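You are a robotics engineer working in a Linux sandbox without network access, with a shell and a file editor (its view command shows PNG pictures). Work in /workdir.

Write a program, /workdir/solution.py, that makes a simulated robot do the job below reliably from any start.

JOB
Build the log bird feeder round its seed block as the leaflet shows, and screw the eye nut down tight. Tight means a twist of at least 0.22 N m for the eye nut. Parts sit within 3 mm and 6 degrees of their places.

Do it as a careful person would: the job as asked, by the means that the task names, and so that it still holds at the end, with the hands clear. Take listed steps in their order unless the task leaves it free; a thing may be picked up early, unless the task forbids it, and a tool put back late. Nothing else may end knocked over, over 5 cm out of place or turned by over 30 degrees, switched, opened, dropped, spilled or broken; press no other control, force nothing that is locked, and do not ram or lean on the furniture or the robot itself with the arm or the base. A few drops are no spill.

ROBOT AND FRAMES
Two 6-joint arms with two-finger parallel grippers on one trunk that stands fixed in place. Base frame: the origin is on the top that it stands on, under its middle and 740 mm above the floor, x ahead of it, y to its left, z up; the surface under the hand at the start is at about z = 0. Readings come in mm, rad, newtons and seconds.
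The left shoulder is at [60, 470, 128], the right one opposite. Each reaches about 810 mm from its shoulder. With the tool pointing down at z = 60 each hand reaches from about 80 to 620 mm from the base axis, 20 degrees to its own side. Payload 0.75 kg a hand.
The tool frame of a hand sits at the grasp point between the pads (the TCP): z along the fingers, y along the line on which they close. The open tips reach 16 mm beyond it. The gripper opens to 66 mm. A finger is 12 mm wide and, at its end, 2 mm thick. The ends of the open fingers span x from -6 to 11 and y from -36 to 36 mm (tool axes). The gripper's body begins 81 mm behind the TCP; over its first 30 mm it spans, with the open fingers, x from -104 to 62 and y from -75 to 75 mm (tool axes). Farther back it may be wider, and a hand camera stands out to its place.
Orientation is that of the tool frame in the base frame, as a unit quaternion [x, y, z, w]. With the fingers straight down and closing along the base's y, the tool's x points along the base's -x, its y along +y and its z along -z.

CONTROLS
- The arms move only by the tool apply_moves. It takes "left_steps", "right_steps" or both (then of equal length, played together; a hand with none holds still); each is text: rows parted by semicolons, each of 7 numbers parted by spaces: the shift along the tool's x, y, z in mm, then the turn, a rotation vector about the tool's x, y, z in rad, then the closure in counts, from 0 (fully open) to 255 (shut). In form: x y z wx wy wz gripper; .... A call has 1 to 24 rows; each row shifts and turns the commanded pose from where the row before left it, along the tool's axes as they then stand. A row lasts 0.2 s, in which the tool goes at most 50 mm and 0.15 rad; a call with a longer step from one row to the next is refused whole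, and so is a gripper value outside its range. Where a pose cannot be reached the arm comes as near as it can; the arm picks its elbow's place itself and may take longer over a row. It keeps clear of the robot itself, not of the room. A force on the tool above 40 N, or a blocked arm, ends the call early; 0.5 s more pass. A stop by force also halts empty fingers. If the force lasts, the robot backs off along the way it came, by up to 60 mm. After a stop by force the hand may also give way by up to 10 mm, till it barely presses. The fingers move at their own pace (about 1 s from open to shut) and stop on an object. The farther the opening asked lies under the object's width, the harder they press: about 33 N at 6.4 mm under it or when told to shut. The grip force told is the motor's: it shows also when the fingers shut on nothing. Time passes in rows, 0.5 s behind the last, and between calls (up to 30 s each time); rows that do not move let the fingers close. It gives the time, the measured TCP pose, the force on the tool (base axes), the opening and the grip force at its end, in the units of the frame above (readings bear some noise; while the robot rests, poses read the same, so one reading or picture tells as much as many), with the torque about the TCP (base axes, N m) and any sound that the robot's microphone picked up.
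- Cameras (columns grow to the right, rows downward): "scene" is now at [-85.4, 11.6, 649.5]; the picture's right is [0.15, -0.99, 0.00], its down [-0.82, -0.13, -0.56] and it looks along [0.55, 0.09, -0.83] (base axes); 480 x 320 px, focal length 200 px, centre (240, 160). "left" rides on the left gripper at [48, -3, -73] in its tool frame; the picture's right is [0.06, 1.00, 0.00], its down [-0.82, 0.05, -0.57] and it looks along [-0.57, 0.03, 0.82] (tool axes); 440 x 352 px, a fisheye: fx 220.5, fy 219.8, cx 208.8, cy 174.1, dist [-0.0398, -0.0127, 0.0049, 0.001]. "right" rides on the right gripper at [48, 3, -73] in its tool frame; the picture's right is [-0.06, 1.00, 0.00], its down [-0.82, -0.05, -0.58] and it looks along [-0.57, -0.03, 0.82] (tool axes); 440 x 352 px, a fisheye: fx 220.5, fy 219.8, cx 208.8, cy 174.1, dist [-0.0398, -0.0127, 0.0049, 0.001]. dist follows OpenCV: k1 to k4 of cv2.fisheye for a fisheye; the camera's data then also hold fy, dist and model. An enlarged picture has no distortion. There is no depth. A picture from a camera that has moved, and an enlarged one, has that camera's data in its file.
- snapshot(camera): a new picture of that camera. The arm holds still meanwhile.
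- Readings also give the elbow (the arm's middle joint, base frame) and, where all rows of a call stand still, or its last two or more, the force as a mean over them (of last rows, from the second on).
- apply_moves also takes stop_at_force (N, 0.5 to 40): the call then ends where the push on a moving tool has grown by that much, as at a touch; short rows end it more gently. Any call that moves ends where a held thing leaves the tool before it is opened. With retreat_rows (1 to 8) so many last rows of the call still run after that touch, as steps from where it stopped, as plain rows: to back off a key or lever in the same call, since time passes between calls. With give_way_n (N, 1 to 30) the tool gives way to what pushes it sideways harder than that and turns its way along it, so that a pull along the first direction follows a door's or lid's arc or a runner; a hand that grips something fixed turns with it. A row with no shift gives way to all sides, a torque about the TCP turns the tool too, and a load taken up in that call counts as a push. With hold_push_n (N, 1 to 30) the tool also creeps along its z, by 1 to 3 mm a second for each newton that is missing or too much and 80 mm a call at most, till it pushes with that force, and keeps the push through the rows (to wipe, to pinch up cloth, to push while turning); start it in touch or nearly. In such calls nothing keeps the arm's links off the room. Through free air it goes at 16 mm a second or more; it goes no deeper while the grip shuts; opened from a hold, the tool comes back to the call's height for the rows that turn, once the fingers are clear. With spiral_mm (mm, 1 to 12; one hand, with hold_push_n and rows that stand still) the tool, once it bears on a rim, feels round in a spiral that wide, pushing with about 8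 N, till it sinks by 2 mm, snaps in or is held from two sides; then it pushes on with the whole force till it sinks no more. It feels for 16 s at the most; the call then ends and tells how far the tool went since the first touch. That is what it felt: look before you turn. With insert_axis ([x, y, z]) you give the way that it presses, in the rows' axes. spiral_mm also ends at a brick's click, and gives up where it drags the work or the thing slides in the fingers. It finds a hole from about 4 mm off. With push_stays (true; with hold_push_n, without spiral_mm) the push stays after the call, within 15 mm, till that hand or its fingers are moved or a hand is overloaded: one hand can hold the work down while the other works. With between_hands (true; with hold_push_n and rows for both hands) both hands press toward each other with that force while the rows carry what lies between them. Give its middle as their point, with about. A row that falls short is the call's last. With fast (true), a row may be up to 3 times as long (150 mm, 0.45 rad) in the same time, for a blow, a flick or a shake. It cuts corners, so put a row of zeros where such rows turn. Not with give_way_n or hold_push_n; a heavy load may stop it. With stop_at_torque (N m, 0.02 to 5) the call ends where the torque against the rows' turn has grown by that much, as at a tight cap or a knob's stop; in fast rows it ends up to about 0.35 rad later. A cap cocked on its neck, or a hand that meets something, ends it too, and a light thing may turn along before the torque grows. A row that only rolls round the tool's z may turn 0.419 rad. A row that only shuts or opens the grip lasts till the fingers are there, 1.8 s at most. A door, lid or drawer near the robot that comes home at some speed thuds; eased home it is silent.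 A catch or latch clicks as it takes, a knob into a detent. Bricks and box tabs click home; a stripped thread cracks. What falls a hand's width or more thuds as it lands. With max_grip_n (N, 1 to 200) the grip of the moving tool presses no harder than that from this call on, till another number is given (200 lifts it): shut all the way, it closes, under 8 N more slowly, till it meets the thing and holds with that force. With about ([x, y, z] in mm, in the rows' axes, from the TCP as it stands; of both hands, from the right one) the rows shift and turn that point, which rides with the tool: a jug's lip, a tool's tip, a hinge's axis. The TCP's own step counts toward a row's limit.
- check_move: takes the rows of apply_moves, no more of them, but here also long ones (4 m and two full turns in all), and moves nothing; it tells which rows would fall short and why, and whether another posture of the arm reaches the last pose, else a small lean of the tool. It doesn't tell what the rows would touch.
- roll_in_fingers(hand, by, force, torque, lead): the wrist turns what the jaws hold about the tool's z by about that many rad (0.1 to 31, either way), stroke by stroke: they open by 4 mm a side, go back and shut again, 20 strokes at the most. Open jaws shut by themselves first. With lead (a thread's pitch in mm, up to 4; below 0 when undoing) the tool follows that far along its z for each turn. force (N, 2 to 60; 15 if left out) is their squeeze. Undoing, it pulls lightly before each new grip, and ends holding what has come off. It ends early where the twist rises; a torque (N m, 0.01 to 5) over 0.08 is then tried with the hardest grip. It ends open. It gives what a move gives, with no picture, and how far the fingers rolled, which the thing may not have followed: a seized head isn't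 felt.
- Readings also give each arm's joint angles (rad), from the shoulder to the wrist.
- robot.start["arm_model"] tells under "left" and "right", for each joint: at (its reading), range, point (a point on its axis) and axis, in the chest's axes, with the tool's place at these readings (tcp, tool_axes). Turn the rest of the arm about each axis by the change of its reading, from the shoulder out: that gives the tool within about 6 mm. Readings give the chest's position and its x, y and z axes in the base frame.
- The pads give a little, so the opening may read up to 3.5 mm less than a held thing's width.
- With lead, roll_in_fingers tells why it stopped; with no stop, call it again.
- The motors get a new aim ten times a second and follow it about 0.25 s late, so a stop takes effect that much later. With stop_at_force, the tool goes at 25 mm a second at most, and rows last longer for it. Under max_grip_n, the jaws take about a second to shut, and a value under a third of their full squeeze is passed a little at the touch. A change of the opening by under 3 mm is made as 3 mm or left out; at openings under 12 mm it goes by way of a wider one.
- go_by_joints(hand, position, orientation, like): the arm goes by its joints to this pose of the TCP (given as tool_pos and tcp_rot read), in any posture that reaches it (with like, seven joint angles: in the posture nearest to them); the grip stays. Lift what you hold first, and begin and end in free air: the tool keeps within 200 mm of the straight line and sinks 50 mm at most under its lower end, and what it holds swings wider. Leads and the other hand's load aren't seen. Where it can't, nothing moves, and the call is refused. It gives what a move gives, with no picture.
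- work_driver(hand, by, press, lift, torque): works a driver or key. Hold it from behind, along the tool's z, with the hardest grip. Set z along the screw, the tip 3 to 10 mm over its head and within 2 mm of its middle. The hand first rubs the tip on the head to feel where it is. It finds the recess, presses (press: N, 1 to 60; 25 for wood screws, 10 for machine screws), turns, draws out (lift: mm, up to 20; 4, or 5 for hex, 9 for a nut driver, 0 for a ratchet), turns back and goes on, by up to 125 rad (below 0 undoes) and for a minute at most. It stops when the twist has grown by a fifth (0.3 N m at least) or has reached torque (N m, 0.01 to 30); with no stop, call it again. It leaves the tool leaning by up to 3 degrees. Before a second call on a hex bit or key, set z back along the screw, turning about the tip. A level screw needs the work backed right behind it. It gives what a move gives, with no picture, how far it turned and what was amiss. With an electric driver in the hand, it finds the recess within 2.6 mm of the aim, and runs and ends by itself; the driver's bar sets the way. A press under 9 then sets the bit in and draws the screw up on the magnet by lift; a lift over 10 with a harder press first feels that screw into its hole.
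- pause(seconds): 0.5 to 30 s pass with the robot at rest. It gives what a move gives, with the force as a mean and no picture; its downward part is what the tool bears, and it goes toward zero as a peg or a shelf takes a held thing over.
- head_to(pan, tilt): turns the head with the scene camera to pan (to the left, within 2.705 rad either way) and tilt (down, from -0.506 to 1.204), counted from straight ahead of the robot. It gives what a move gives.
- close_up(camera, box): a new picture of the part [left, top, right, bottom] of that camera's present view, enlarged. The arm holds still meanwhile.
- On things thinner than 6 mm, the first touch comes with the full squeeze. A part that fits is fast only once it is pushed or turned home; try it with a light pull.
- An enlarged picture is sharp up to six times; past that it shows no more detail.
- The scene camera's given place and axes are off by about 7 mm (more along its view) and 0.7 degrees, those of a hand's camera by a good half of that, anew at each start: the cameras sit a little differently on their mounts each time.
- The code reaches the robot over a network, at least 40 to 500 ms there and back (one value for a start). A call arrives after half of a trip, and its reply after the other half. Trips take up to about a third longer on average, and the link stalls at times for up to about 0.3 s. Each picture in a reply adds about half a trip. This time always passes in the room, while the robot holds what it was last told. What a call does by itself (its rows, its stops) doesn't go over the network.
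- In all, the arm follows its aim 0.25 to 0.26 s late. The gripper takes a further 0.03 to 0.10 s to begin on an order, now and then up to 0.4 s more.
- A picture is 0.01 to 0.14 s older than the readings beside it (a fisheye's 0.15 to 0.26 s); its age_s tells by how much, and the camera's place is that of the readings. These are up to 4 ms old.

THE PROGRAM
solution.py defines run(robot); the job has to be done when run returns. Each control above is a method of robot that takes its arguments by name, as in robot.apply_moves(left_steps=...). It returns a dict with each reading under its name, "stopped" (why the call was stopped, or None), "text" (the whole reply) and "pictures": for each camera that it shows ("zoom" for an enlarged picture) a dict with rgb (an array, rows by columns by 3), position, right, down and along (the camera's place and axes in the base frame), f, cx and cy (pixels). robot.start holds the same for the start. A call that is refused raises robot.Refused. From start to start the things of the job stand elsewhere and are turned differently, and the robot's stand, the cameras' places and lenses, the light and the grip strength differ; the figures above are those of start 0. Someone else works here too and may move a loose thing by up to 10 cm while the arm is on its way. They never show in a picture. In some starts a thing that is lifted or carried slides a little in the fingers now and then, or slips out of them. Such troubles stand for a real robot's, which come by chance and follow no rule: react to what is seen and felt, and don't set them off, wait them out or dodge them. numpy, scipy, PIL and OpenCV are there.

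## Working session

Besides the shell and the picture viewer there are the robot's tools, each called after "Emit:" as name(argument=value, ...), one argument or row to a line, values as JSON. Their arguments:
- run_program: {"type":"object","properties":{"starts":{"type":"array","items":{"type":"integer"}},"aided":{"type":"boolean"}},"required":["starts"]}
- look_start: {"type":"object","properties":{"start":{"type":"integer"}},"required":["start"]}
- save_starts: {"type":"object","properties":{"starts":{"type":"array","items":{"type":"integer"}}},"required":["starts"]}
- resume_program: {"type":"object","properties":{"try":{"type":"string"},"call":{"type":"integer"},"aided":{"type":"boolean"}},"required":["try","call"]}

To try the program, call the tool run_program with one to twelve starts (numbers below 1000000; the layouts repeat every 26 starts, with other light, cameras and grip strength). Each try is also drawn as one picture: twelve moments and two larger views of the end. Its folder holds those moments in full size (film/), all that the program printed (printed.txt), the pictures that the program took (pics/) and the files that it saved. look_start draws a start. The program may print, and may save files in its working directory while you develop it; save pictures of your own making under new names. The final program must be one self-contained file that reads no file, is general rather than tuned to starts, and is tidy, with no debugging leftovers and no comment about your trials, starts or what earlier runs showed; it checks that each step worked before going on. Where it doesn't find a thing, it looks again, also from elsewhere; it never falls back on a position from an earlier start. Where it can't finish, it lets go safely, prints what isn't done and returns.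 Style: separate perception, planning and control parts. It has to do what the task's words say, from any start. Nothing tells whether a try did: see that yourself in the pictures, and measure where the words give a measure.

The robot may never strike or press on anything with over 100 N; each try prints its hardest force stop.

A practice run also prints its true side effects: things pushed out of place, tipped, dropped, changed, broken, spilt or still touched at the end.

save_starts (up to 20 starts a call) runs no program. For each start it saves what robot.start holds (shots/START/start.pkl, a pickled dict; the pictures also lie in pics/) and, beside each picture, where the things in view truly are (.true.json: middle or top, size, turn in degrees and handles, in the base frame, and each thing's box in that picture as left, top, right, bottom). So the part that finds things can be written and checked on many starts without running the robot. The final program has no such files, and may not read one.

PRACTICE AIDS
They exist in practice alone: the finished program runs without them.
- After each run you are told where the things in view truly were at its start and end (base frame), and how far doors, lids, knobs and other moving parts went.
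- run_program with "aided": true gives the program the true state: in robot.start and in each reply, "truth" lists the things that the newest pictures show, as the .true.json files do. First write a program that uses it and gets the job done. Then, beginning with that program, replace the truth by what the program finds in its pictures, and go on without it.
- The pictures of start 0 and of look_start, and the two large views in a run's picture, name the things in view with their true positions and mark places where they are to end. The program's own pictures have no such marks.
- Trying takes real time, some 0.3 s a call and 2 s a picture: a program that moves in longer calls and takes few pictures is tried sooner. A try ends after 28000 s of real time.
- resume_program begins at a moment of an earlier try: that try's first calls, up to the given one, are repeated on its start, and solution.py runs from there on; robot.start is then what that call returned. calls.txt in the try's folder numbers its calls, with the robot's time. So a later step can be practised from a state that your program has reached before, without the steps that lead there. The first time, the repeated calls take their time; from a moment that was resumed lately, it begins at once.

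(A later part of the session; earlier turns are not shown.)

```bash
cd /workdir; ls; wc -l src/*.py
```

```text
build.py
calls.py
dev.py
dimfit.py
exp
final.py
found.pkl
groups.pkl
groups2.pkl
groups3.pkl
kin.py
layouts.py
lg.sh
m.png
m0.png
m1.png
m2.png
mock.py
mockall.sh
mont.py
nutset.pkl
nutset.py
off.py
pics
recs.pkl
rep.py
runs
shots
solution.py
src
src_041
src_042
src_044
src_045
src_ctx5
src_ctx7
start0
summ.py
t1.py
t10.py
t11.py
t12.py
t13.py
t14.py
t15.py
t16.py
t17.py
t18.py
t19.py
t2.py
t20.py
t21.py
t22.py
t23.py
t24.py
t25.py
t26.py
t27.py
t28.py
t29.py
t3.py
t30.py
t31.py
t32.py
t33.py
t34.py
t35.py
t36.py
t37.py
t38.py
t39.py
t4.py
t40.py
t44.py
t45.py
t46.py
t47.py
t48.py
t49.py
t5.py
t50.py
t51.py
t52.py
t53.py
t54.py
t55.py
t6.py
t7.py
t8.py
t9.py
   271 src/a_geometry.py
   159 src/b_shapes.py
   133 src/b_tkinds.py
   398 src/c_vision.py
   321 src/d_search.py
    68 src/f_kinematics.py
   474 src/g_planning.py
   310 src/h_control.py
   259 src/i_looks.py
   326 src/j_hands.py
   215 src/k_job.py
  2934 total
```

```bash
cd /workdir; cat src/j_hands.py
```

```text
# ======================================================================================
# Control: handling the parts
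# ======================================================================================

HARDEST = 200.0
TIGHT = 0.3


class Hands:
    """What the hands do with the parts, each step guided and checked by looks or by feel."""

    def __init__(self, rig, world, eyes):
        self.rig, self.world, self.eyes = rig, world, eyes
        self.gauges = {arm: TwistGauge() for arm in rig.arms}
        self.random = np.random.default_rng(0)

    def obstacles(self):
        """The surroundings, and the parts that no hand holds."""
        held = [arm.held for arm in self.rig.arms]
        return [body for body in (self.world.room, *self.world.parts) if body not in held]

    def space(self, arm):
        other = self.rig.other(arm)
        return Space(self.obstacles() + other.bodies + [other.held] * bool(other.held))

    @staticmethod
    def rest_pose(arm):
        return tool_at((300, np.sign(arm.link.shoulder[1]) * 480, 290))

    def park(self, arm):
        if apart(arm.hand.pose, self.rest_pose(arm))[0] > 40:
            arm.travel(self.rest_pose(arm), self.space(arm))

    def back_off(self, arm):
        arm.glide(arm.hand.pose @ shift(z=-BACK_OFF))

    def withdraw(self, arm):
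        """Draw a hand straight out from among things: upward if it holds a part, else backward."""
        if arm.held and arm.held.kind is NUT and apart(arm.held.pose, self.world.floor.pose @ shift(z=ROD_TOP))[0] < 6:
            self.leave_if_caught(arm)
        space = self.space(arm)
        if not arm.held and arm.closure == SHUT:
            arm.spread(arm.opening + 12)
        for _ in range(10 if arm.held else 2):
            goal = shift(z=25) @ arm.hand.pose if arm.held else arm.hand.pose @ shift(z=-20)
            posture, cost = strain(arm.link, goal)
            now, then = clearance(arm.link, np.array([arm.joints, posture]), arm.opening, space, arm.load())
            if now > (6 if arm.held else 15) or then < min(now - 3, 0) or not np.isfinite(cost) or jumps([arm.joints, posture]):
                return
            arm.glide(goal, pace=8.0, free=False)

    def view(self, place, distance, part=None):
        """Bring an empty hand's camera so near to a place, where perhaps a part lies; return the arm."""
        blockers = [body for body in self.obstacles() if body is not part]
        plan = plan_view(self.rig.arms, place, distance, Space(self.obstacles()), blockers, self.random)
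        if plan is None:
            return None
        arm, goal = plan
        self.park(self.rig.other(arm))
        arm.travel(goal, self.space(arm))
        arm.spread(FULL_OPENING)
        return arm

    def approach(self, arm, station, **sights):
        """Go to a station near things; where the hand's place there is in doubt, look from farther back first."""
        for back in (130.0, 70.0):
            doubt = arm.drift.doubt(arm.drift.posture(station))
            if np.sqrt(np.trace(doubt[:3, :3])) > back / 14:
                stops = [station @ shift(z=-back), shift(z=back / 2) @ station @ shift(z=-back / 2), shift(z=back) @ station]
                costs = stance_costs(arm.link, np.array([stops]), arm.opening, self.space(arm))
                if np.isfinite(costs.min()):
                    arm.travel(stops[np.argmin(costs)], self.space(arm))
                    self.eyes.look(arm, **sights)
        arm.travel(station, self.space(arm))

    def close_on(self, grip, helper=None, sink=0.0, force=None):
        """Bring the fingers round a part, guided by the hand's camera, and close them."""
        arm, part, tool = grip.arm, grip.part, grip.tool
        part.sure = False
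        arm.spread(grip.width + (10 if helper else 12))
        self.approach(arm, part.pose @ tool @ shift(z=-BACK_OFF), helper=helper)
        for _ in range(3):
            close = (part.middle, 45.0) if part.kind in (COLLAR, NUT) else None
            if self.eyes.look(arm, part, close=close, helper=helper) < part.kind.bar:
                raise Trouble(f'the {part.kind.name} is not where it was')
            station = part.pose @ tool @ shift(z=-BACK_OFF)
            distance, angle = apart(station, arm.hand.pose)
            if distance < 7 and angle < 5:
                break
            arm.travel(station, self.space(arm))
        arm.glide(part.pose @ tool @ shift(z=-14), within=2.0)
        arm.glide(part.pose @ tool, within=1.3)
        if sink:
            arm.glide(shift(z=-sink) @ part.pose @ tool, pace=4.0, free=False)
        arm.squeeze(force or part.kind.squeeze)
        if abs(arm.opening + 1.5 - grip.width) > 4:
            raise Trouble(f'the fingers have not closed on the {part.kind.name}')
        part.attach(arm.hand)
        arm.held, arm.width, part.sure = part, grip.width, True

    def take(self, grip):
        arm = grip.arm
        self.park(self.rig.other(arm))
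        self.close_on(grip, sink=3.0 * (grip.part.kind is COLLAR and grip.part.pose[2, 2] > 0))
        arm.glide(shift(z=25) @ arm.hand.pose)
        self.withdraw(arm)

    def leave(self, arm, parent, local, room):
        """Let go of the held part, which then has this pose, opening by so much; and back off."""
        part = arm.held
        part.parent, part.local = parent, local
        arm.let_go(room)
        self.back_off(arm)
        return part

    def put_down(self, arm, place):
        """Lay the held part on a level top, in this pose."""
        place_in_air = shift(z=arm.held.kind.drop) @ place
        self.approach(arm, shift(z=25) @ place_in_air @ inverse(arm.held.local))
        with contextlib.suppress(Trouble):
            self.eyes.look(arm)
        arm.glide(shift(z=-3) @ place_in_air @ inverse(arm.held.local), pace=5.0, free=False)
        arm.held.sure = False
        self.leave(arm, None, place, 10)

    def pinch(self, grip):
        """Lift the collar by its cone, which slides out of a firm grip; a light one holds it, if not every time."""
        arm, collar = grip.arm, grip.part
        for _ in range(8):
            self.close_on(grip, sink=4.0, force=4.0)
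            stood = collar.pose
            with contextlib.suppress(Slip):
                arm.glide(shift(z=13) @ arm.hand.pose, pace=3.0, free=False)
                if arm.opening > 24:
                    return
                arm.glide(stood @ inverse(collar.local), pace=3.0, free=False)
            collar.parent, collar.local, arm.held = None, stood, None
        raise Trouble('the collar slides out of the fingers')

    def perch(self, collar):
        """Set the collar on a rail that is narrower than it, so that the fingers can reach past its rim."""
        plan = plan_perch(self.rig.arms, collar, rail_spots(self.world), Space(self.obstacles()))
        if plan is None:
            raise Trouble('there is no way to take the collar to a rail')
        grip, place = plan
        arm = grip.arm
        self.park(self.rig.other(arm))
        self.pinch(grip)
        arm.travel(shift(z=13) @ place @ inverse(collar.local), self.space(arm), pace=12.0)
        rail = min(self.world.of(PARTS_TRAY, RACK), key=lambda part: apart(part.pose, place)[0])
        place = inverse(rail.pose) @ place
        self.eyes.look(arm, rail)
        arm.glide(shift(z=3) @ rail.pose @ place @ inverse(collar.local), pace=4.0, within=1.2)
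        self.leave(arm, None, pose((*collar.position[:2], RAIL_TOP)), 12)

    def hand_over(self, giver, place, grip):
        """Hold the part at this place in the air, and have the other hand take it."""
        self.park(grip.arm)
        giver.travel(place @ inverse(giver.held.local), self.space(giver))
        self.eyes.look(giver)
        self.close_on(grip._replace(part=giver.held), giver)
        giver.let_go(10)
        self.back_off(giver)
        self.park(giver)

    def lose(self, arm):
        """Note that the held part has slipped: perhaps onto its seat, else to somewhere else."""
        part, arm.held, floor = arm.held, None, self.world.floor
        kind, seats = self.world.open_steps()[0]
        below = [seat for seat in seats if np.linalg.norm((part.pose - floor.pose @ seat)[:2, 3]) < 10]
        if below and kind is part.kind:
            part.parent, part.local, part.sure = floor, below[0], False
        else:
            self.world.forget(part)

    def hover(self, arm, seat, height):
        return shift(z=height) @ self.world.floor.pose @ seat @ inverse(arm.held.local)

    def misfit(self, arm, seat, marks):
        """How far the marks of the held part are from their places."""
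        return carry(arm.held.pose, marks) - carry(self.world.floor.pose @ seat, marks)

    def align(self, arm, seat, height, marks, within, **sights):
        """Look and correct, till the marks of the held part are within so many mm of straight above their places."""
        for _ in range(5):
            self.eyes.look(arm, **sights)
            error = self.misfit(arm, seat, marks)
            if np.linalg.norm(error[:, :2], axis=1).max() < within and np.abs(error[:, 2] - height).max() < 2.0:
                return
            arm.settle(self.hover(arm, seat, height), 0.7 * within, carry(arm.held.local, marks))

    def release(self, arm, seat, helper=None):
        """Leave the held part on its seat, and see whether it sits right."""
        arm.held.sure = False
        self.eyes.judge(helper or arm, self.leave(arm, self.world.floor, seat, 7))

    def lay(self, arm, seat):
        """Lay the held log or gable into the notches, and press it home before letting go."""
        marks = [(-NOTCH_AT, 0, 0), (NOTCH_AT, 0, 0)]
        self.approach(arm, self.hover(arm, seat, 25))
        self.eyes.look(arm)
        for _ in range(3):
            arm.glide(self.hover(arm, seat, 8))
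            self.align(arm, seat, 8, marks, 1.2)
            arm.glide(self.hover(arm, seat, 0), pace=3.0, free=False)
            arm.bear_down(10.0)
            arm.bear_down(0.0)
            if self.misfit(arm, seat, marks)[:, 2].mean() < 1.2:
                break
        self.release(arm, seat)

    def watch(self, arm, seat):
        """Bring the other hand's camera to where it sees the held part come down on its seat; return that arm or None."""
        helper, is_nut = self.rig.other(arm), arm.held.kind is NUT
        seated = [self.hover(arm, seat @ turn(Z, -angle), 0) for angle in np.linspace(0, FIRST_TURN, 3 if is_nut else 1)]
        stations = (arm.hand.pose, *seated, seated[-1] @ shift(z=-BACK_OFF))
        busy = [body for station in stations for body in arm.bodies_at(station, arm.opening)]
        height, distance = (ROD_TOP + 3, 170.0) if is_nut else (130.0, 260.0)
        space, place = Space([*self.obstacles(), *busy, arm.held]), carry(self.world.floor.pose, height * Z)
        plan = plan_view([helper], place, distance, space, busy, self.random, 62.0, is_nut * unit(place - arm.camera.position))
        if plan:
            helper.travel(plan[1], self.space(helper))
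            helper.spread(FULL_OPENING)
        return plan and helper

    def sight_rod(self, arm, above, rod, helper):
        """From beside a station above it, look past the held part at the tip of the rod."""
        aside = np.maximum(arm.camera.pose[:3, 1], (-1, -1, 0))
        stations = np.array([shift(*(aside * distance)) @ above for distance in (25, 15, 0)])
        arm.glide(stations[np.argmax(np.isfinite(stance_costs(arm.link, stations[None], arm.opening, self.space(arm))))])
        for _ in range(2):
            self.eyes.look(arm, self.world.floor, close=(rod - 5 * Z, 35.0), helper=helper)

    def entries(self, arm, seat, depth):
        """Set the held part's hole on the tip of the rod and lower it by about so much, again and again.

        Each time, this yields the sights that guide it: for the roof and the nut, the other hand
        watches. After two misses the aim is varied in a widening spiral.
        """
        kind, floor = arm.held.kind, self.world.floor
        top, mouth, rod = entry_height(kind, seat), [kind.mouth * Z], carry(floor.pose, ROD_TOP * Z)
        self.approach(arm, self.hover(arm, seat, top + 15))
        helper = self.watch(arm, seat) if kind in (ROOF, NUT) else None
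        self.eyes.look(arm, helper=helper, head=(rod - 90 * Z, 150.0))
        close = {ROOF: (rod - 80 * Z, 125.0), COLLAR: (rod, 40.0), NUT: (rod + 8 * Z, 40.0)}.get(kind)
        sights = dict(helper=helper, head=(rod - 20 * Z, 110.0), close=close)
        reach = rod - arm.link.shoulder
        lead = -3 * reach * (1, 1, 0) * reach[2] / (reach[:2] @ reach[:2])
        for attempt in range(8):
            if attempt and not np.isfinite(strain(arm.link, self.hover(arm, seat, top))[1]):
                break
            if kind in (COLLAR, NUT) and attempt % 3 == 0:
                self.sight_rod(arm, self.hover(arm, seat, top + 15), rod, helper)
            scatter = rotation(2.4 * attempt * Z)[0] * (attempt > 1) * (0.6 + 0.2 * attempt)
            aim = shift(*((lead + scatter) @ floor.pose[:3, :3])) @ seat
            arm.glide(self.hover(arm, aim, top + 3))
            self.align(arm, aim, top + 3, mouth, 0.5, **sights)
            arm.dip(self.misfit(arm, seat, mouth)[0, 2] - top + depth + 3)
            yield sights
        raise Trouble(f'the {kind.name} does not go over the rod')

    def thread(self, arm, seat):
        """Lower the held part down the rod onto its seat."""
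        kind, top = arm.held.kind, entry_height(arm.held.kind, seat)
        for sights in self.entries(arm, seat, 6.0):
            self.eyes.look(arm, **sights)
            error = self.misfit(arm, seat, [kind.mouth * Z])[0]
            if error[2] < top - 3 and np.linalg.norm(error[:2]) < 5:
                break
            arm.dip(error[2] - top - 5)
        for height in np.linspace(top, 12, int(top / 50) + 1)[1:]:
            arm.glide(self.hover(arm, seat, height), pace=10.0, free=False)
            self.eyes.look(arm)
        arm.glide(self.hover(arm, seat, kind.drop), pace=4.0, free=False)
        self.release(arm, seat, sights['helper'])

    def start_nut(self, arm, seat):
        """Set the nut on the rod and give it its first turn, till the thread has caught."""
        angles = np.arange(0, 2 * FIRST_TURN + 1, 3)
        for _ in self.entries(arm, seat, 2.0):
            arc = np.array([self.hover(arm, seat @ turn(Z, -angle), -5) for angle in angles])
            costs = turning_costs(arm.link, arc[:, None], arm.width + 15, self.space(arm))[:, 0]
            arm.trace(arc[np.logical_and.accumulate((angles <= FIRST_TURN) | np.isfinite(costs))], free=False)
            if self.leave_if_caught(arm):
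                return

    def leave_if_caught(self, arm):
        """Pull lightly at the held nut, and leave it on the rod if it does not come up; tell whether it is left."""
        height = arm.held.position[2]
        arm.dip(-14.0)
        if arm.held.position[2] < height + 4.5:
            arm.dip(0.0)
            self.leave_nut(arm, ROD_TOP - 2)
        return not arm.held

    def leave_nut(self, arm, height):
        floor = self.world.floor
        angle = heading((inverse(floor.pose) @ arm.held.pose)[:3, 0])
        self.leave(arm, floor, shift(z=height) @ turn(Z, angle), 15)

    def stroke(self, nut):
        """Turn the nut on by one hand's stroke, bearing down so that the feeder stays; tell whether it is tight."""
        plan = plan_stroke(self.rig.arms, nut, Space([body for body in self.obstacles() if body is not nut]))
        if plan is None:
            raise Trouble('no hand reaches the eye nut')
        grip, span = plan
        arm, gauge = grip.arm, self.gauges[grip.arm]
        self.park(self.rig.other(arm))
        self.close_on(grip, force=HARDEST)
        start, axis, height = arm.hand.pose, pose(nut.position), (inverse(self.world.floor.pose) @ nut.pose)[2, 3]
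        angle, twists = 0.0, [0.0, 0.0]
        try:
            while angle < span and min(twists[-2:]) < TIGHT:
                loaded = twists[-1] > TIGHT / 2
                step = (span - angle) / np.ceil((span - angle) / (12 if loaded else 26))
                arm.bear_down(30.0 if loaded else 20.0)
                arc = [axis @ turn(Z, -angle - part) @ inverse(axis) @ start for part in np.linspace(0, step, 8)[1:]]
                arm.trace(arc, pace=30.0, free=False)
                angle = round(angle + step, 3)
                twists.append(gauge.twist(arm.hand.pose, arm.torque))
            arm.bear_down(0.0)
        finally:
            self.leave_nut(arm, height - angle / 360)
        return min(twists[-2:]) >= TIGHT
```

```bash
cd /workdir; cat src/k_job.py
```

```text
# ======================================================================================
# The job
# ======================================================================================

class Job:
    """Works through the leaflet's steps by what is known of the world, and recovers from troubles."""

    TRIES, STROKES = 12, 70

    def __init__(self, robot):
        self.rig, self.world = Rig(robot), World()
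        self.eyes = Eyes(self.rig, self.world)
        self.hands = Hands(self.rig, self.world, self.eyes)
        self.tries, self.relaid = collections.Counter(), collections.Counter()
        self.upset, self.tight_strokes = False, 0

    def stage(self):
        """How many seats are still empty."""
        return sum(len(seats) for _, seats in self.world.open_steps())

    def holder(self):
        return next((arm for arm in self.rig.arms if arm.held), None)

    def done(self):
        """The nut is tight down on the collar; if it stands higher, it has to feel tight twice."""
        if self.stage() or not self.tight_strokes:
            return False
        return self.tight_strokes > 1 or self.world.of(NUT)[0].local[2, 3] < NUT_DOWN + 3

    def work(self):
        while not self.done() and self.tries[self.stage()] < (self.TRIES if self.stage() else self.STROKES):
            self.tries[self.stage()] += 1
            self.attempt(self.advance)

    def attempt(self, action, *arguments):
        """Do something; a trouble is told and noted, for the next round to deal with."""
        try:
            action(*arguments)
        except (Trouble, ValueError) as trouble:
            print(f'Trouble: {trouble}')
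            self.upset = True
            if isinstance(trouble, Slip) and trouble.arm.held:
                self.hands.lose(trouble.arm)

    def advance(self):
        """Put the next part in its place, or give the nut a stroke."""
        world = self.world
        if world.floor is None:
            self.begin()
        if self.upset:
            self.recover()
        if world.stale:
            self.survey()
        while not self.holder() and not all(part.sure for part in world.feeder()):
            self.check(next(part for part in world.feeder() if not part.sure))
        if not self.stage():
            self.tight_strokes = self.tight_strokes + 1 if self.hands.stroke(world.of(NUT)[0]) else 0
            return
        kind, seats = world.open_steps()[0]
        if self.holder() and (self.holder().held.kind is not kind or self.tries[self.stage()] % 3 == 0):
            self.set_aside(self.holder())
        seat = max(seats, key=lambda seat: self.planner(kind, seat).hardness) if len(seats) > 1 else seats[0]
        self.deliver(self.holder() or self.fetch(kind, seat), seat)

    def begin(self):
        """Raise both hands out of the head camera's view, set up the cameras and find the parts."""
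        for arm in self.rig.arms:
            if not arm.aim_known:
                arm.follow((arm.joints - 0.22 * np.eye(6)[1])[None], free=False)
                arm.renew_aim(self.hands.rest_pose(arm))
            self.eyes.calibrate_hand(arm)
        self.eyes.first_survey()
        for arm in self.rig.arms:
            side = np.sign(arm.link.shoulder[1])
            arm.travel(tool_at((400, side * 300, 230), -10, -side * 30), self.hands.space(arm))
            self.eyes.look(arm)

    def recover(self):
        """Get the hands clear. What they may have disturbed has to be looked at again."""
        world = self.world
        if not self.holder() and any(np.linalg.norm((arm.hand.position - world.floor.position)[:2]) < 150 for arm in self.rig.arms):
            world.doubt_top()
        self.upset, world.stale = False, True
        for arm in sorted(self.rig.arms, key=lambda arm: bool(arm.held)):
            self.hands.withdraw(arm)

    def survey(self):
        for arm in sorted(self.rig.arms, key=lambda arm: bool(arm.held)):
            self.hands.park(arm)
        self.eyes.survey()

    def check(self, part):
        """Look at a part of the feeder from a few sides. If it lies askew it is laid again; if it has gone it is sought."""
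        findings = []
        while len(findings) < 3 and not part.sure:
            arm = self.hands.view(part.middle, near(part.kind), part)
            findings.append(self.eyes.judge(arm, part) if arm else (0.4, part.local))
        share, found = max(findings, key=lambda finding: finding[0])
        if share < min(part.kind.bar + 0.08, 0.4) and not part.sure:
            self.world.forget(part)
            self.world.doubt_top()
        elif not part.sure and part.kind is not NUT and self.relaid[self.stage()] < 2:
            self.relaid[self.stage()] += 1
            part.parent, part.local = None, self.world.floor.pose @ found
        part.sure = True

    def locate(self, kind):
        """Look about till a loose part of this kind is known, and all such have been seen well."""
        world, places, surveyed = self.world, search_places(self.world, kind), False
        for _ in range(30):
            doubtful = [part for part in world.loose(kind) if not part.sure]
            if doubtful:
                self.explore(kind, doubtful[0].middle, near(kind), doubtful[0])
            elif world.loose(kind):
                return
            elif not surveyed:
                self.survey()
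                surveyed = True
            elif places:
                self.explore(kind, places.pop(0), 210.0)
        raise Trouble(f'no {kind.name} is to be found')

    def explore(self, kind, place, distance, part=None):
        arm = self.hands.view(place, distance, part)
        if arm:
            self.eyes.explore(arm, kind, place)
        elif part:
            self.world.forget(part)

    def planner(self, kind, seat):
        retry = max(self.tries[self.stage()] - 1, 0)
        return Planner(self.rig.arms, self.hands.obstacles(), kind, self.world.floor.pose @ seat, retry)

    def fetch(self, kind, seat):
        """Take up a part for this seat, first one that lies on the feeder; return the arm."""
        world = self.world
        self.locate(kind)
        parts = [part for part in world.loose(kind) if np.linalg.norm((part.middle - world.floor.position)[:2]) < 80]
        parts = parts or world.loose(kind)
        if kind is COLLAR and parts[0].pose[2, 2] > 0.9 and parts[0].position[2] < RAIL_TOP - 3:
            self.hands.perch(parts[0])
        planner = self.planner(kind, seat)
        grip = planner.taking(parts) or planner.lifting(parts)
        if grip is None:
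            parts[0].sure = False
            if self.tries[self.stage()] > 1:
                self.make_room(parts[0])
            raise Trouble(f'no hand can take the {kind.name}')
        self.hands.take(grip)
        return grip.arm

    def make_room(self, part):
        """Move the nearest of the loose parts round this one to somewhere else."""
        def gap(other):
            return other.shape.distance(carry(inverse(other.pose) @ part.pose, part.kind.dots)).min()

        for other in sorted((other for other in self.world.loose() if other is not part and gap(other) < 80), key=gap):
            grip = self.planner(other.kind, inverse(self.world.floor.pose) @ other.pose).lifting([other])
            if grip:
                self.hands.take(grip)
                self.set_aside(grip.arm, avoid=[elbow_room(part)])
                return

    def deliver(self, arm, seat):
        """Seat the held part, handing it over first where that helps; if it cannot be seated as it is held, lay it down."""
        kind = arm.held.kind
        planner = self.planner(kind, seat)
        cost, place = planner.held_seating(arm)
        if cost > planner.HAND_OVER + planner.hardness:
            meeting = planner.meeting(arm, inverse(arm.held.local)[None], np.array([arm.width]), np.zeros(1))
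            if meeting and meeting[2].cost < cost:
                self.hands.hand_over(arm, *meeting[1:])
                arm = meeting[2].arm
                cost, place = planner.held_seating(arm)
        if not np.isfinite(cost):
            self.set_aside(arm, planner)
            return
        self.hands.park(self.rig.other(arm))
        put = self.hands.start_nut if kind is NUT else self.hands.lay if kind.mouth is None else self.hands.thread
        put(arm, seat @ inverse(planner.seat) @ place)

    def set_aside(self, arm, planner=None, avoid=()):
        """Lay the held part down; given a planner, if possible so that there is a way from there to its seat."""
        kind = arm.held.kind
        for rests in (kind.lyings, hanging_poses(arm)):
            places = resting_places(arm, rests, self.world.table, [*self.hands.obstacles(), *avoid], self.hands.random)
            if len(places):
                break
        else:
            raise Trouble(f'there is no place to lay the {kind.name} down')
        self.hands.park(self.rig.other(arm))
        useful = (place for place in places if planner and planner.taking([Part(kind, place)]))
        self.hands.put_down(arm, next(useful, places[0]))

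    def finish(self):
        """Lay down what is still held, take the hands clear and tell how things stand."""
        for arm in self.rig.arms if self.world.floor else ():
            self.attempt(self.hands.withdraw, arm)
            for _ in range(3):
                if arm.held:
                    self.attempt(self.set_aside, arm)
            self.attempt(self.hands.park, arm)
        lacking = [f'{len(seats)} x {kind.name}' for kind, seats in self.world.open_steps()]
        if lacking:
            print('Not done. Still to be put in place: ' + ', '.join(lacking) + '; then the eye nut has to be tightened.')
        else:
            print('The feeder is built and the eye nut is tight.' if self.done() else 'Not done: the eye nut is not tight.')


def run(robot):
    job = Job(robot)
    try:
        job.work()
    finally:
        job.finish()
```

```bash
cd /workdir; cat src/i_looks.py
```

```text
# ======================================================================================
# Perception: looking through the robot's cameras
# ======================================================================================

class Eyes:
    """Takes pictures, and brings the world and the hands into line with them."""

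    BARS = (0.72, 0.66, 0.6, 0.52)

    def __init__(self, rig, world):
        self.rig, self.world = rig, world
        self.head = self.wide = None

    def _picture(self, camera, box=None):
        if box is None:
            return self.rig.call('snapshot', camera=camera)['pictures'][camera]
        return self.rig.call('close_up', camera=camera, box=[int(edge) for edge in box])['pictures']['zoom']

    def _close_view(self, name, whole, centre, radius):
        """An enlarged view of a ball of space, from the camera that took the whole view."""
        middle = whole.project(centre)
        half = max(radius * whole.focal[0] / np.linalg.norm(centre - whole.position), 27)
        half = np.minimum(np.array([1.5 if name == 'scene' else 1, 1]) * int(min(half, 130)), whole.size // 2)
        middle = np.clip(middle, half, whole.size - half).round()
        return View(self._picture(name, [*(middle - half), *(middle + half)]), whole.parent)

    def _panorama(self):
        """Six enlarged pictures of the table, joined into one view."""
        tile = np.array([3, 2]) * min(int(self.wide.focal[0] / 5), 53)
        top = self.wide.project(np.array([760.0, 0, 70]))[1]
        corner = np.clip([self.wide.size[0] / 2 - 1.5 * tile[0], top], 0, self.wide.size - tile * (3, 2)).astype(int)
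        rows = [[self._picture('scene', [*(corner + tile * (i, j)), *(corner + tile * (i + 1, j + 1))])
                 for i in range(3)] for j in range(2)]
        joined = np.vstack([np.hstack([picture['rgb'] for picture in row]) for row in rows])
        return View(dict(rows[0][0], rgb=joined), self.head)

    def _robot_in(self, view):
        """The bodies of the robot that may show in a view."""
        own = [arm.palm for arm in self.rig.arms if view.rides_on(arm.hand)]
        return [body for body in self.rig.bodies() if body not in own]

    def blockers(self, view):
        """All that may hide something from a view."""
        return [self.world.table, *self.world.parts, *self._robot_in(view)]

    def calibrate_hand(self, arm):
        """Find where the hand's camera sits, from the fingertips at several openings.

        The first, rough fit is to pictures in which all that is dark has one shade, so that only the fingers' outline shows.
        """
        arm.camera.balance(self._picture(arm.side))
        rough, fine = [], []
        for opening in (25.0, 45.0, FULL_OPENING):
            arm.spread(opening)
            picture = self._picture(arm.side, (100, 80, 320, 300))
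            dark = np.all(cv2.blur(picture['rgb'], (3, 3)) * arm.camera.gains < 85, axis=2, keepdims=True)
            rough.append((View(dict(picture, rgb=np.where(dark, 45 / arm.camera.gains, picture['rgb'])), arm.camera), arm.tips, arm.roots))
            fine.append((View(picture, arm.camera), arm.tips, arm.roots))
        fit = Fit(rough, {arm.camera: information(4.0, 0.4)}).run((24, 16, 12, 8, 5, 3))
        fit.sights = fine
        fit.run((2, 1, 1))

    def first_survey(self):
        """Find all things from the head; turn it and start anew while one of the fixtures is missing."""
        for pan, tilt in ((0.0, 0.9), (0.1, 0.82), (-0.1, 0.96)):
            self.rig.call('head_to', pan=pan, tilt=tilt)
            self._survey_anew()
            if not any(self.world.lacks(kind) for kind in FIXTURES):
                return
        if self.world.lacks(FLOOR):
            raise Trouble('the feeder floor is not in sight')

    def _survey_anew(self):
        """Set up the head camera by the things that stand on the table, and find the parts."""
        world, picture = self.world, self._picture('scene')
        self.head = Camera(given_pose(picture))
        self.head.balance(picture)
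        self.wide = View(picture, self.head)
        view = self._panorama()
        world.table, world.parts = find_table(self.wide), []
        if not world.discover(view, (RACK, FLOOR), self.rig.bodies(), (0.7, 0.6, 0.5)):
            return
        ahead = self.head.pose[:3, 2]
        along = shift(*(ahead * np.mean([part.position[2] for part in world.parts]) / -ahead[2]))
        for body in (self.head, *world.parts):
            body.pose = along @ body.pose
        self._settle(view, world.parts, [], information(12.0, 0.7))
        world.table = find_table(self.wide)
        world.room = surroundings(world.table)
        for leaflet in world.discover(self.wide, (LEAFLET,), self.rig.bodies(), (0.75, 0.6, 0.4)):
            lower(leaflet, self.head.position, [])
        world.discover(view, KINDS[1:], self.rig.bodies(), self.BARS)
        for tray in world.of(PARTS_TRAY):
            if sum(carry(inverse(tray.pose), gable.position)[1] for gable in world.of(GABLE) if gable.pose[2, 2] > 0.9) > 0:
                tray.pose = tray.pose @ turn(Z, 180)
        self._settle(view, world.of(*KINDS[1:]), world.of(FLOOR, RACK, PARTS_TRAY), information(5.0, 0.5))
        for part in world.of(LOG, GABLE, ROOF):
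            part.sure = part.pose[2, 2] > 0.9 and part.position[2] > RAIL_TOP + 5

    def _settle(self, view, parts, grounds, head_belief=None):
        """Put these parts down on the grounds, and fit them (and perhaps the head camera) to a view."""
        for part in sorted(parts, key=lambda part: part.kind not in FIXTURES):
            lower(part, view.position, grounds)
        free = {part: rest_belief(part.kind) for part in parts}
        if head_belief is not None:
            free[self.head] = head_belief
        return Fit([(view, parts, self.blockers(view))], free).run((4.0, 2.0, 1.5))

    def _discover(self, view, kinds, bars):
        """Add and return the lacking parts of these kinds that a view shows, and still shows once they are put down."""
        world = self.world
        grounds = [part for part in world.parts if part.sure and part.kind is not LEAFLET]
        found = world.discover(view, kinds, self._robot_in(view), bars)
        fit = found and self._settle(view, found, grounds)
        false = [part for part in found if weighed(fit.support(part)) < part.kind.bar - 0.1 or not on_table(world.table, part)]
        world.parts = [part for part in world.parts if part not in false]
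        return [part for part in found if part not in false]

    def survey(self):
        """From the head: follow the feeder if it has moved, forget what has gone and find what is lacking."""
        world, view = self.world, self._panorama()
        parts, feeder = world.loose(), world.feeder()
        free = {part: rest_belief(part.kind, 0.05, 3.0, 3.0) for part in (*parts, world.floor)}
        free[self.head] = information(2.5, 0.2)
        fit = Fit([(view, [*parts, *feeder, *world.of(RACK, PARTS_TRAY)], self.blockers(view))], free).run((4.0, 2.0, 1.5))
        gone = [part for part in parts if fit.support(part)[0] < part.kind.bar and fit.support(part)[1] > 0.8 * part.kind.size]
        share = fit.support(*feeder)[0]
        fit.undo([part for part in parts if apart(part.local, fit.belief[part])[0] < 5])
        for part in gone:
            world.forget(part)
        if share < 0.55:
            self._follow_feeder(view, share)
        self._discover(view, [kind for kind in KINDS if kind not in FIXTURES], self.BARS)
        world.stale = False

    def _follow_feeder(self, view, share):
        """Seek the feeder round its last place; take the new place if more of its outline shows there."""
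        feeder, blockers = self.world.feeder(), self.blockers(view)
        floor, before = feeder[0], feeder[0].pose
        floor.pose = best_slide(view, feeder, blockers, before, 112.0, 90.0)[0]
        fit = Fit([(view, feeder, blockers)], {floor: rest_belief(FLOOR)}).run((6.0, 3.0, 1.5))
        if fit.support(*feeder)[0] < share + 0.05:
            floor.pose = before

    def explore(self, arm, kind, place):
        """From the hand: find parts of a kind round a place, anew unless one is clearly as it was thought to be."""
        for part in self.world.loose(kind):
            if not part.sure and np.linalg.norm(part.middle - place) < 30:
                if kind is NUT:
                    self.world.forget(part)
                elif self._confirm(arm, part, 0.68):
                    return
        self.look(arm)
        for part in self._discover(View(self._picture(arm.side), arm.camera), [kind], self.BARS[-1:] * 2):
            if np.linalg.norm(part.middle - place) < 50 + kind.size / 4:
                self._confirm(arm, part, kind.bar + 0.05)

    def _confirm(self, arm, part, bar):
        """Look closely at a part. It becomes sure if such a share of its outline shows, and is forgotten if not."""
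        part.sure = self.look(arm, part, close=(part.middle, 0.6 * part.kind.size + 15), variants=part.mix_ups) > bar
        if not part.sure:
            self.world.forget(part)
        return part.sure

    def judge(self, arm, part):
        """Look at a part of the feeder, which becomes sure if it sits right; return its share and its pose on the floor."""
        seat, kind = part.local, part.kind
        variants = [turn(Z, angle) for angle in range(20, 180, 20)] if kind is NUT else ()
        share = self.look(arm, part, close=(part.middle, 45.0) if kind in (COLLAR, NUT) else None, variants=variants)
        found, error = part.local, offset(part.local, seat)
        if kind is NUT:
            part.sure = share > 0.45
        else:
            part.sure = (share > 0.45 and np.linalg.norm(error[:2]) < 2.7 and abs(error[2]) < 2.5 + kind.drop
                         and np.linalg.norm(error[3:]) < 5 * DEG)
            part.local = seat
        return share, found

    def _sight(self, view):
        """The parts that lie in a view, with all that may hide them."""
        parts = [part for part in self.world.parts if part.kind is not LEAFLET
                 and view.shows(view.project(carry(part.pose, part.kind.dots))).any()]
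        return view, parts, self.blockers(view)

    def _belief(self, part):
        """How firmly a part that is being worked on is taken to be where it was."""
        if part.parent is None:
            return rest_belief(part.kind, slip=4.0, swing=4.0)
        if part.parent is not self.world.floor:
            return information((1.5, 0.5, 1.5), (1.5, 3.0, 1.5), part.parent.pose)
        return information((0.3, 0.3, 1.0), (0.2, 0.2, 10.0)) if part.kind is NUT else information(2.0, 3.0)

    def look(self, arm, target=None, close=None, helper=None, head=None, variants=()):
        """Fit the hand, what it holds, the feeder and the target to new pictures; tell what share of the target shows.

        close and head are balls (centre, radius) to enlarge in the hand's and the head's camera; helper
        is the other arm, whose camera then looks too; variants are other turns that the target may have.
        With the floor as the target, the roof and the collar are fitted anew in their play round the rod.
        """
        world, arms = self.world, [arm, helper] if helper else [arm]
        wholes = [View(self._picture(each.side), each.camera) for each in arms]
        closes = [self._close_view(each.side, whole, *close) for each, whole in zip(arms, wholes) if close]
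        sights = [self._sight(view) for view in wholes + closes]
        from_head = [self._sight(self._close_view('scene', self.wide, *head))] if head else []
        seen = list(dict.fromkeys(part for _, parts, _ in sights + from_head for part in parts))
        worked = [part for part in seen if part is target or any(part is each.held for each in self.rig.arms)]
        others = [part for part in world.loose() if part in seen and part is not target]
        free = {each.hand: np.linalg.inv(each.drift.doubt(each.joints)) for each in arms}
        free.update({part: information(2.0, 2.0) for part in others})
        free[world.floor] = information((2.0, 2.0, 0.1), (0.1, 0.1, 0.7))
        free.update({part: self._belief(part) for part in worked})
        if target is world.floor:
            free.update({part: information(1.5, 2.0) for part in world.feeder() if part.kind in (ROOF, COLLAR)})
        if head:
            free[self.head] = information(2.5, 0.2)
        for each, whole in zip(arms, wholes):
            self._swing_hand(each, whole, seen)
        fit = Fit(sights + from_head, free).run((8.0, 4.0, 2.0, 1.2))
        supports, (share, length) = {part: fit.support(part) for part in seen}, fit.support(*seen)
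        fit.undo(others + [self.head] * bool(head))
        if share < 0.38 and length > 200:
            fit.undo(free)
            raise Trouble(f'the {arm.side} camera does not show things where they should be')
        for each in arms:
            each.drift.learn(each.joints, each.hand.pose, fit.covariance_of(each.hand))
        for part in others:
            if part.sure and supports[part][0] < 0.25 and supports[part][1] > 200:
                part.sure, world.stale = False, True
        for part in worked:
            if part.kind not in FIXTURES:
                supports[part] = self._reconsider(sights, part, supports[part], variants if part is target else ())
        if arm.held in seen and supports[arm.held][0] < arm.held.kind.bar / 1.5 and supports[arm.held][1] > 200:
            raise Trouble(f'the {arm.held.kind.name} has shifted in the fingers')
        return weighed(supports.get(target, (0.0, 0.0)), 250.0 if close else 100.0)

    def _swing_hand(self, arm, view, seen):
        """Where the hand's lean is in much doubt, find it roughly by the colours."""
        doubt = np.sqrt(np.diag(arm.drift.doubt(arm.joints))[3:].sum()) / DEG
        resting = [part for part in seen if not part.rides_on(arm.hand)]
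        if doubt > 1.5 and resting:
            wrist = carry(arm.hand.pose, -150 * Z)
            swing_into_place([view], arm.hand, wrist, resting, self.blockers(view), min(2.5 * doubt, 7.0))

    def _reconsider(self, sights, part, support, variants):
        """Try a fitted part also where it may have slid or been pushed to, and in other turns; return its support."""
        starts = [part.pose] + [part.pose @ variant for variant in variants]
        held = part.parent not in (None, self.world.floor)
        frame = part.parent.pose @ turn(X, 90) if held else pose(part.middle)
        if part.kind is NUT and held and support[0] < 0.68:
            slips = [shift(x, y) @ turn(Z, angle) for x, y, angle in itertools.product((0, -4, 4), (0, -4, 4), (0, -12, 12))]
            return best_fit(sights, part, frame @ slips @ inverse(frame) @ part.pose, self._belief(part), (12.0, 6.0, 3.0, 1.2))
        if part.kind is not NUT and (part.parent is not self.world.floor or part.kind.mouth is None):
            view, _, blockers = sights[0]
            reach, degrees = (15.0, 12.0) if support[0] > 0.5 else (24.0, 48.0)
            elsewhere, gain = best_slide(view, [part], blockers, frame, reach, degrees)
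            starts += [elsewhere] if gain > 0.05 else []
        return best_fit(sights, part, starts, self._belief(part)) if len(starts) > 1 else support
```

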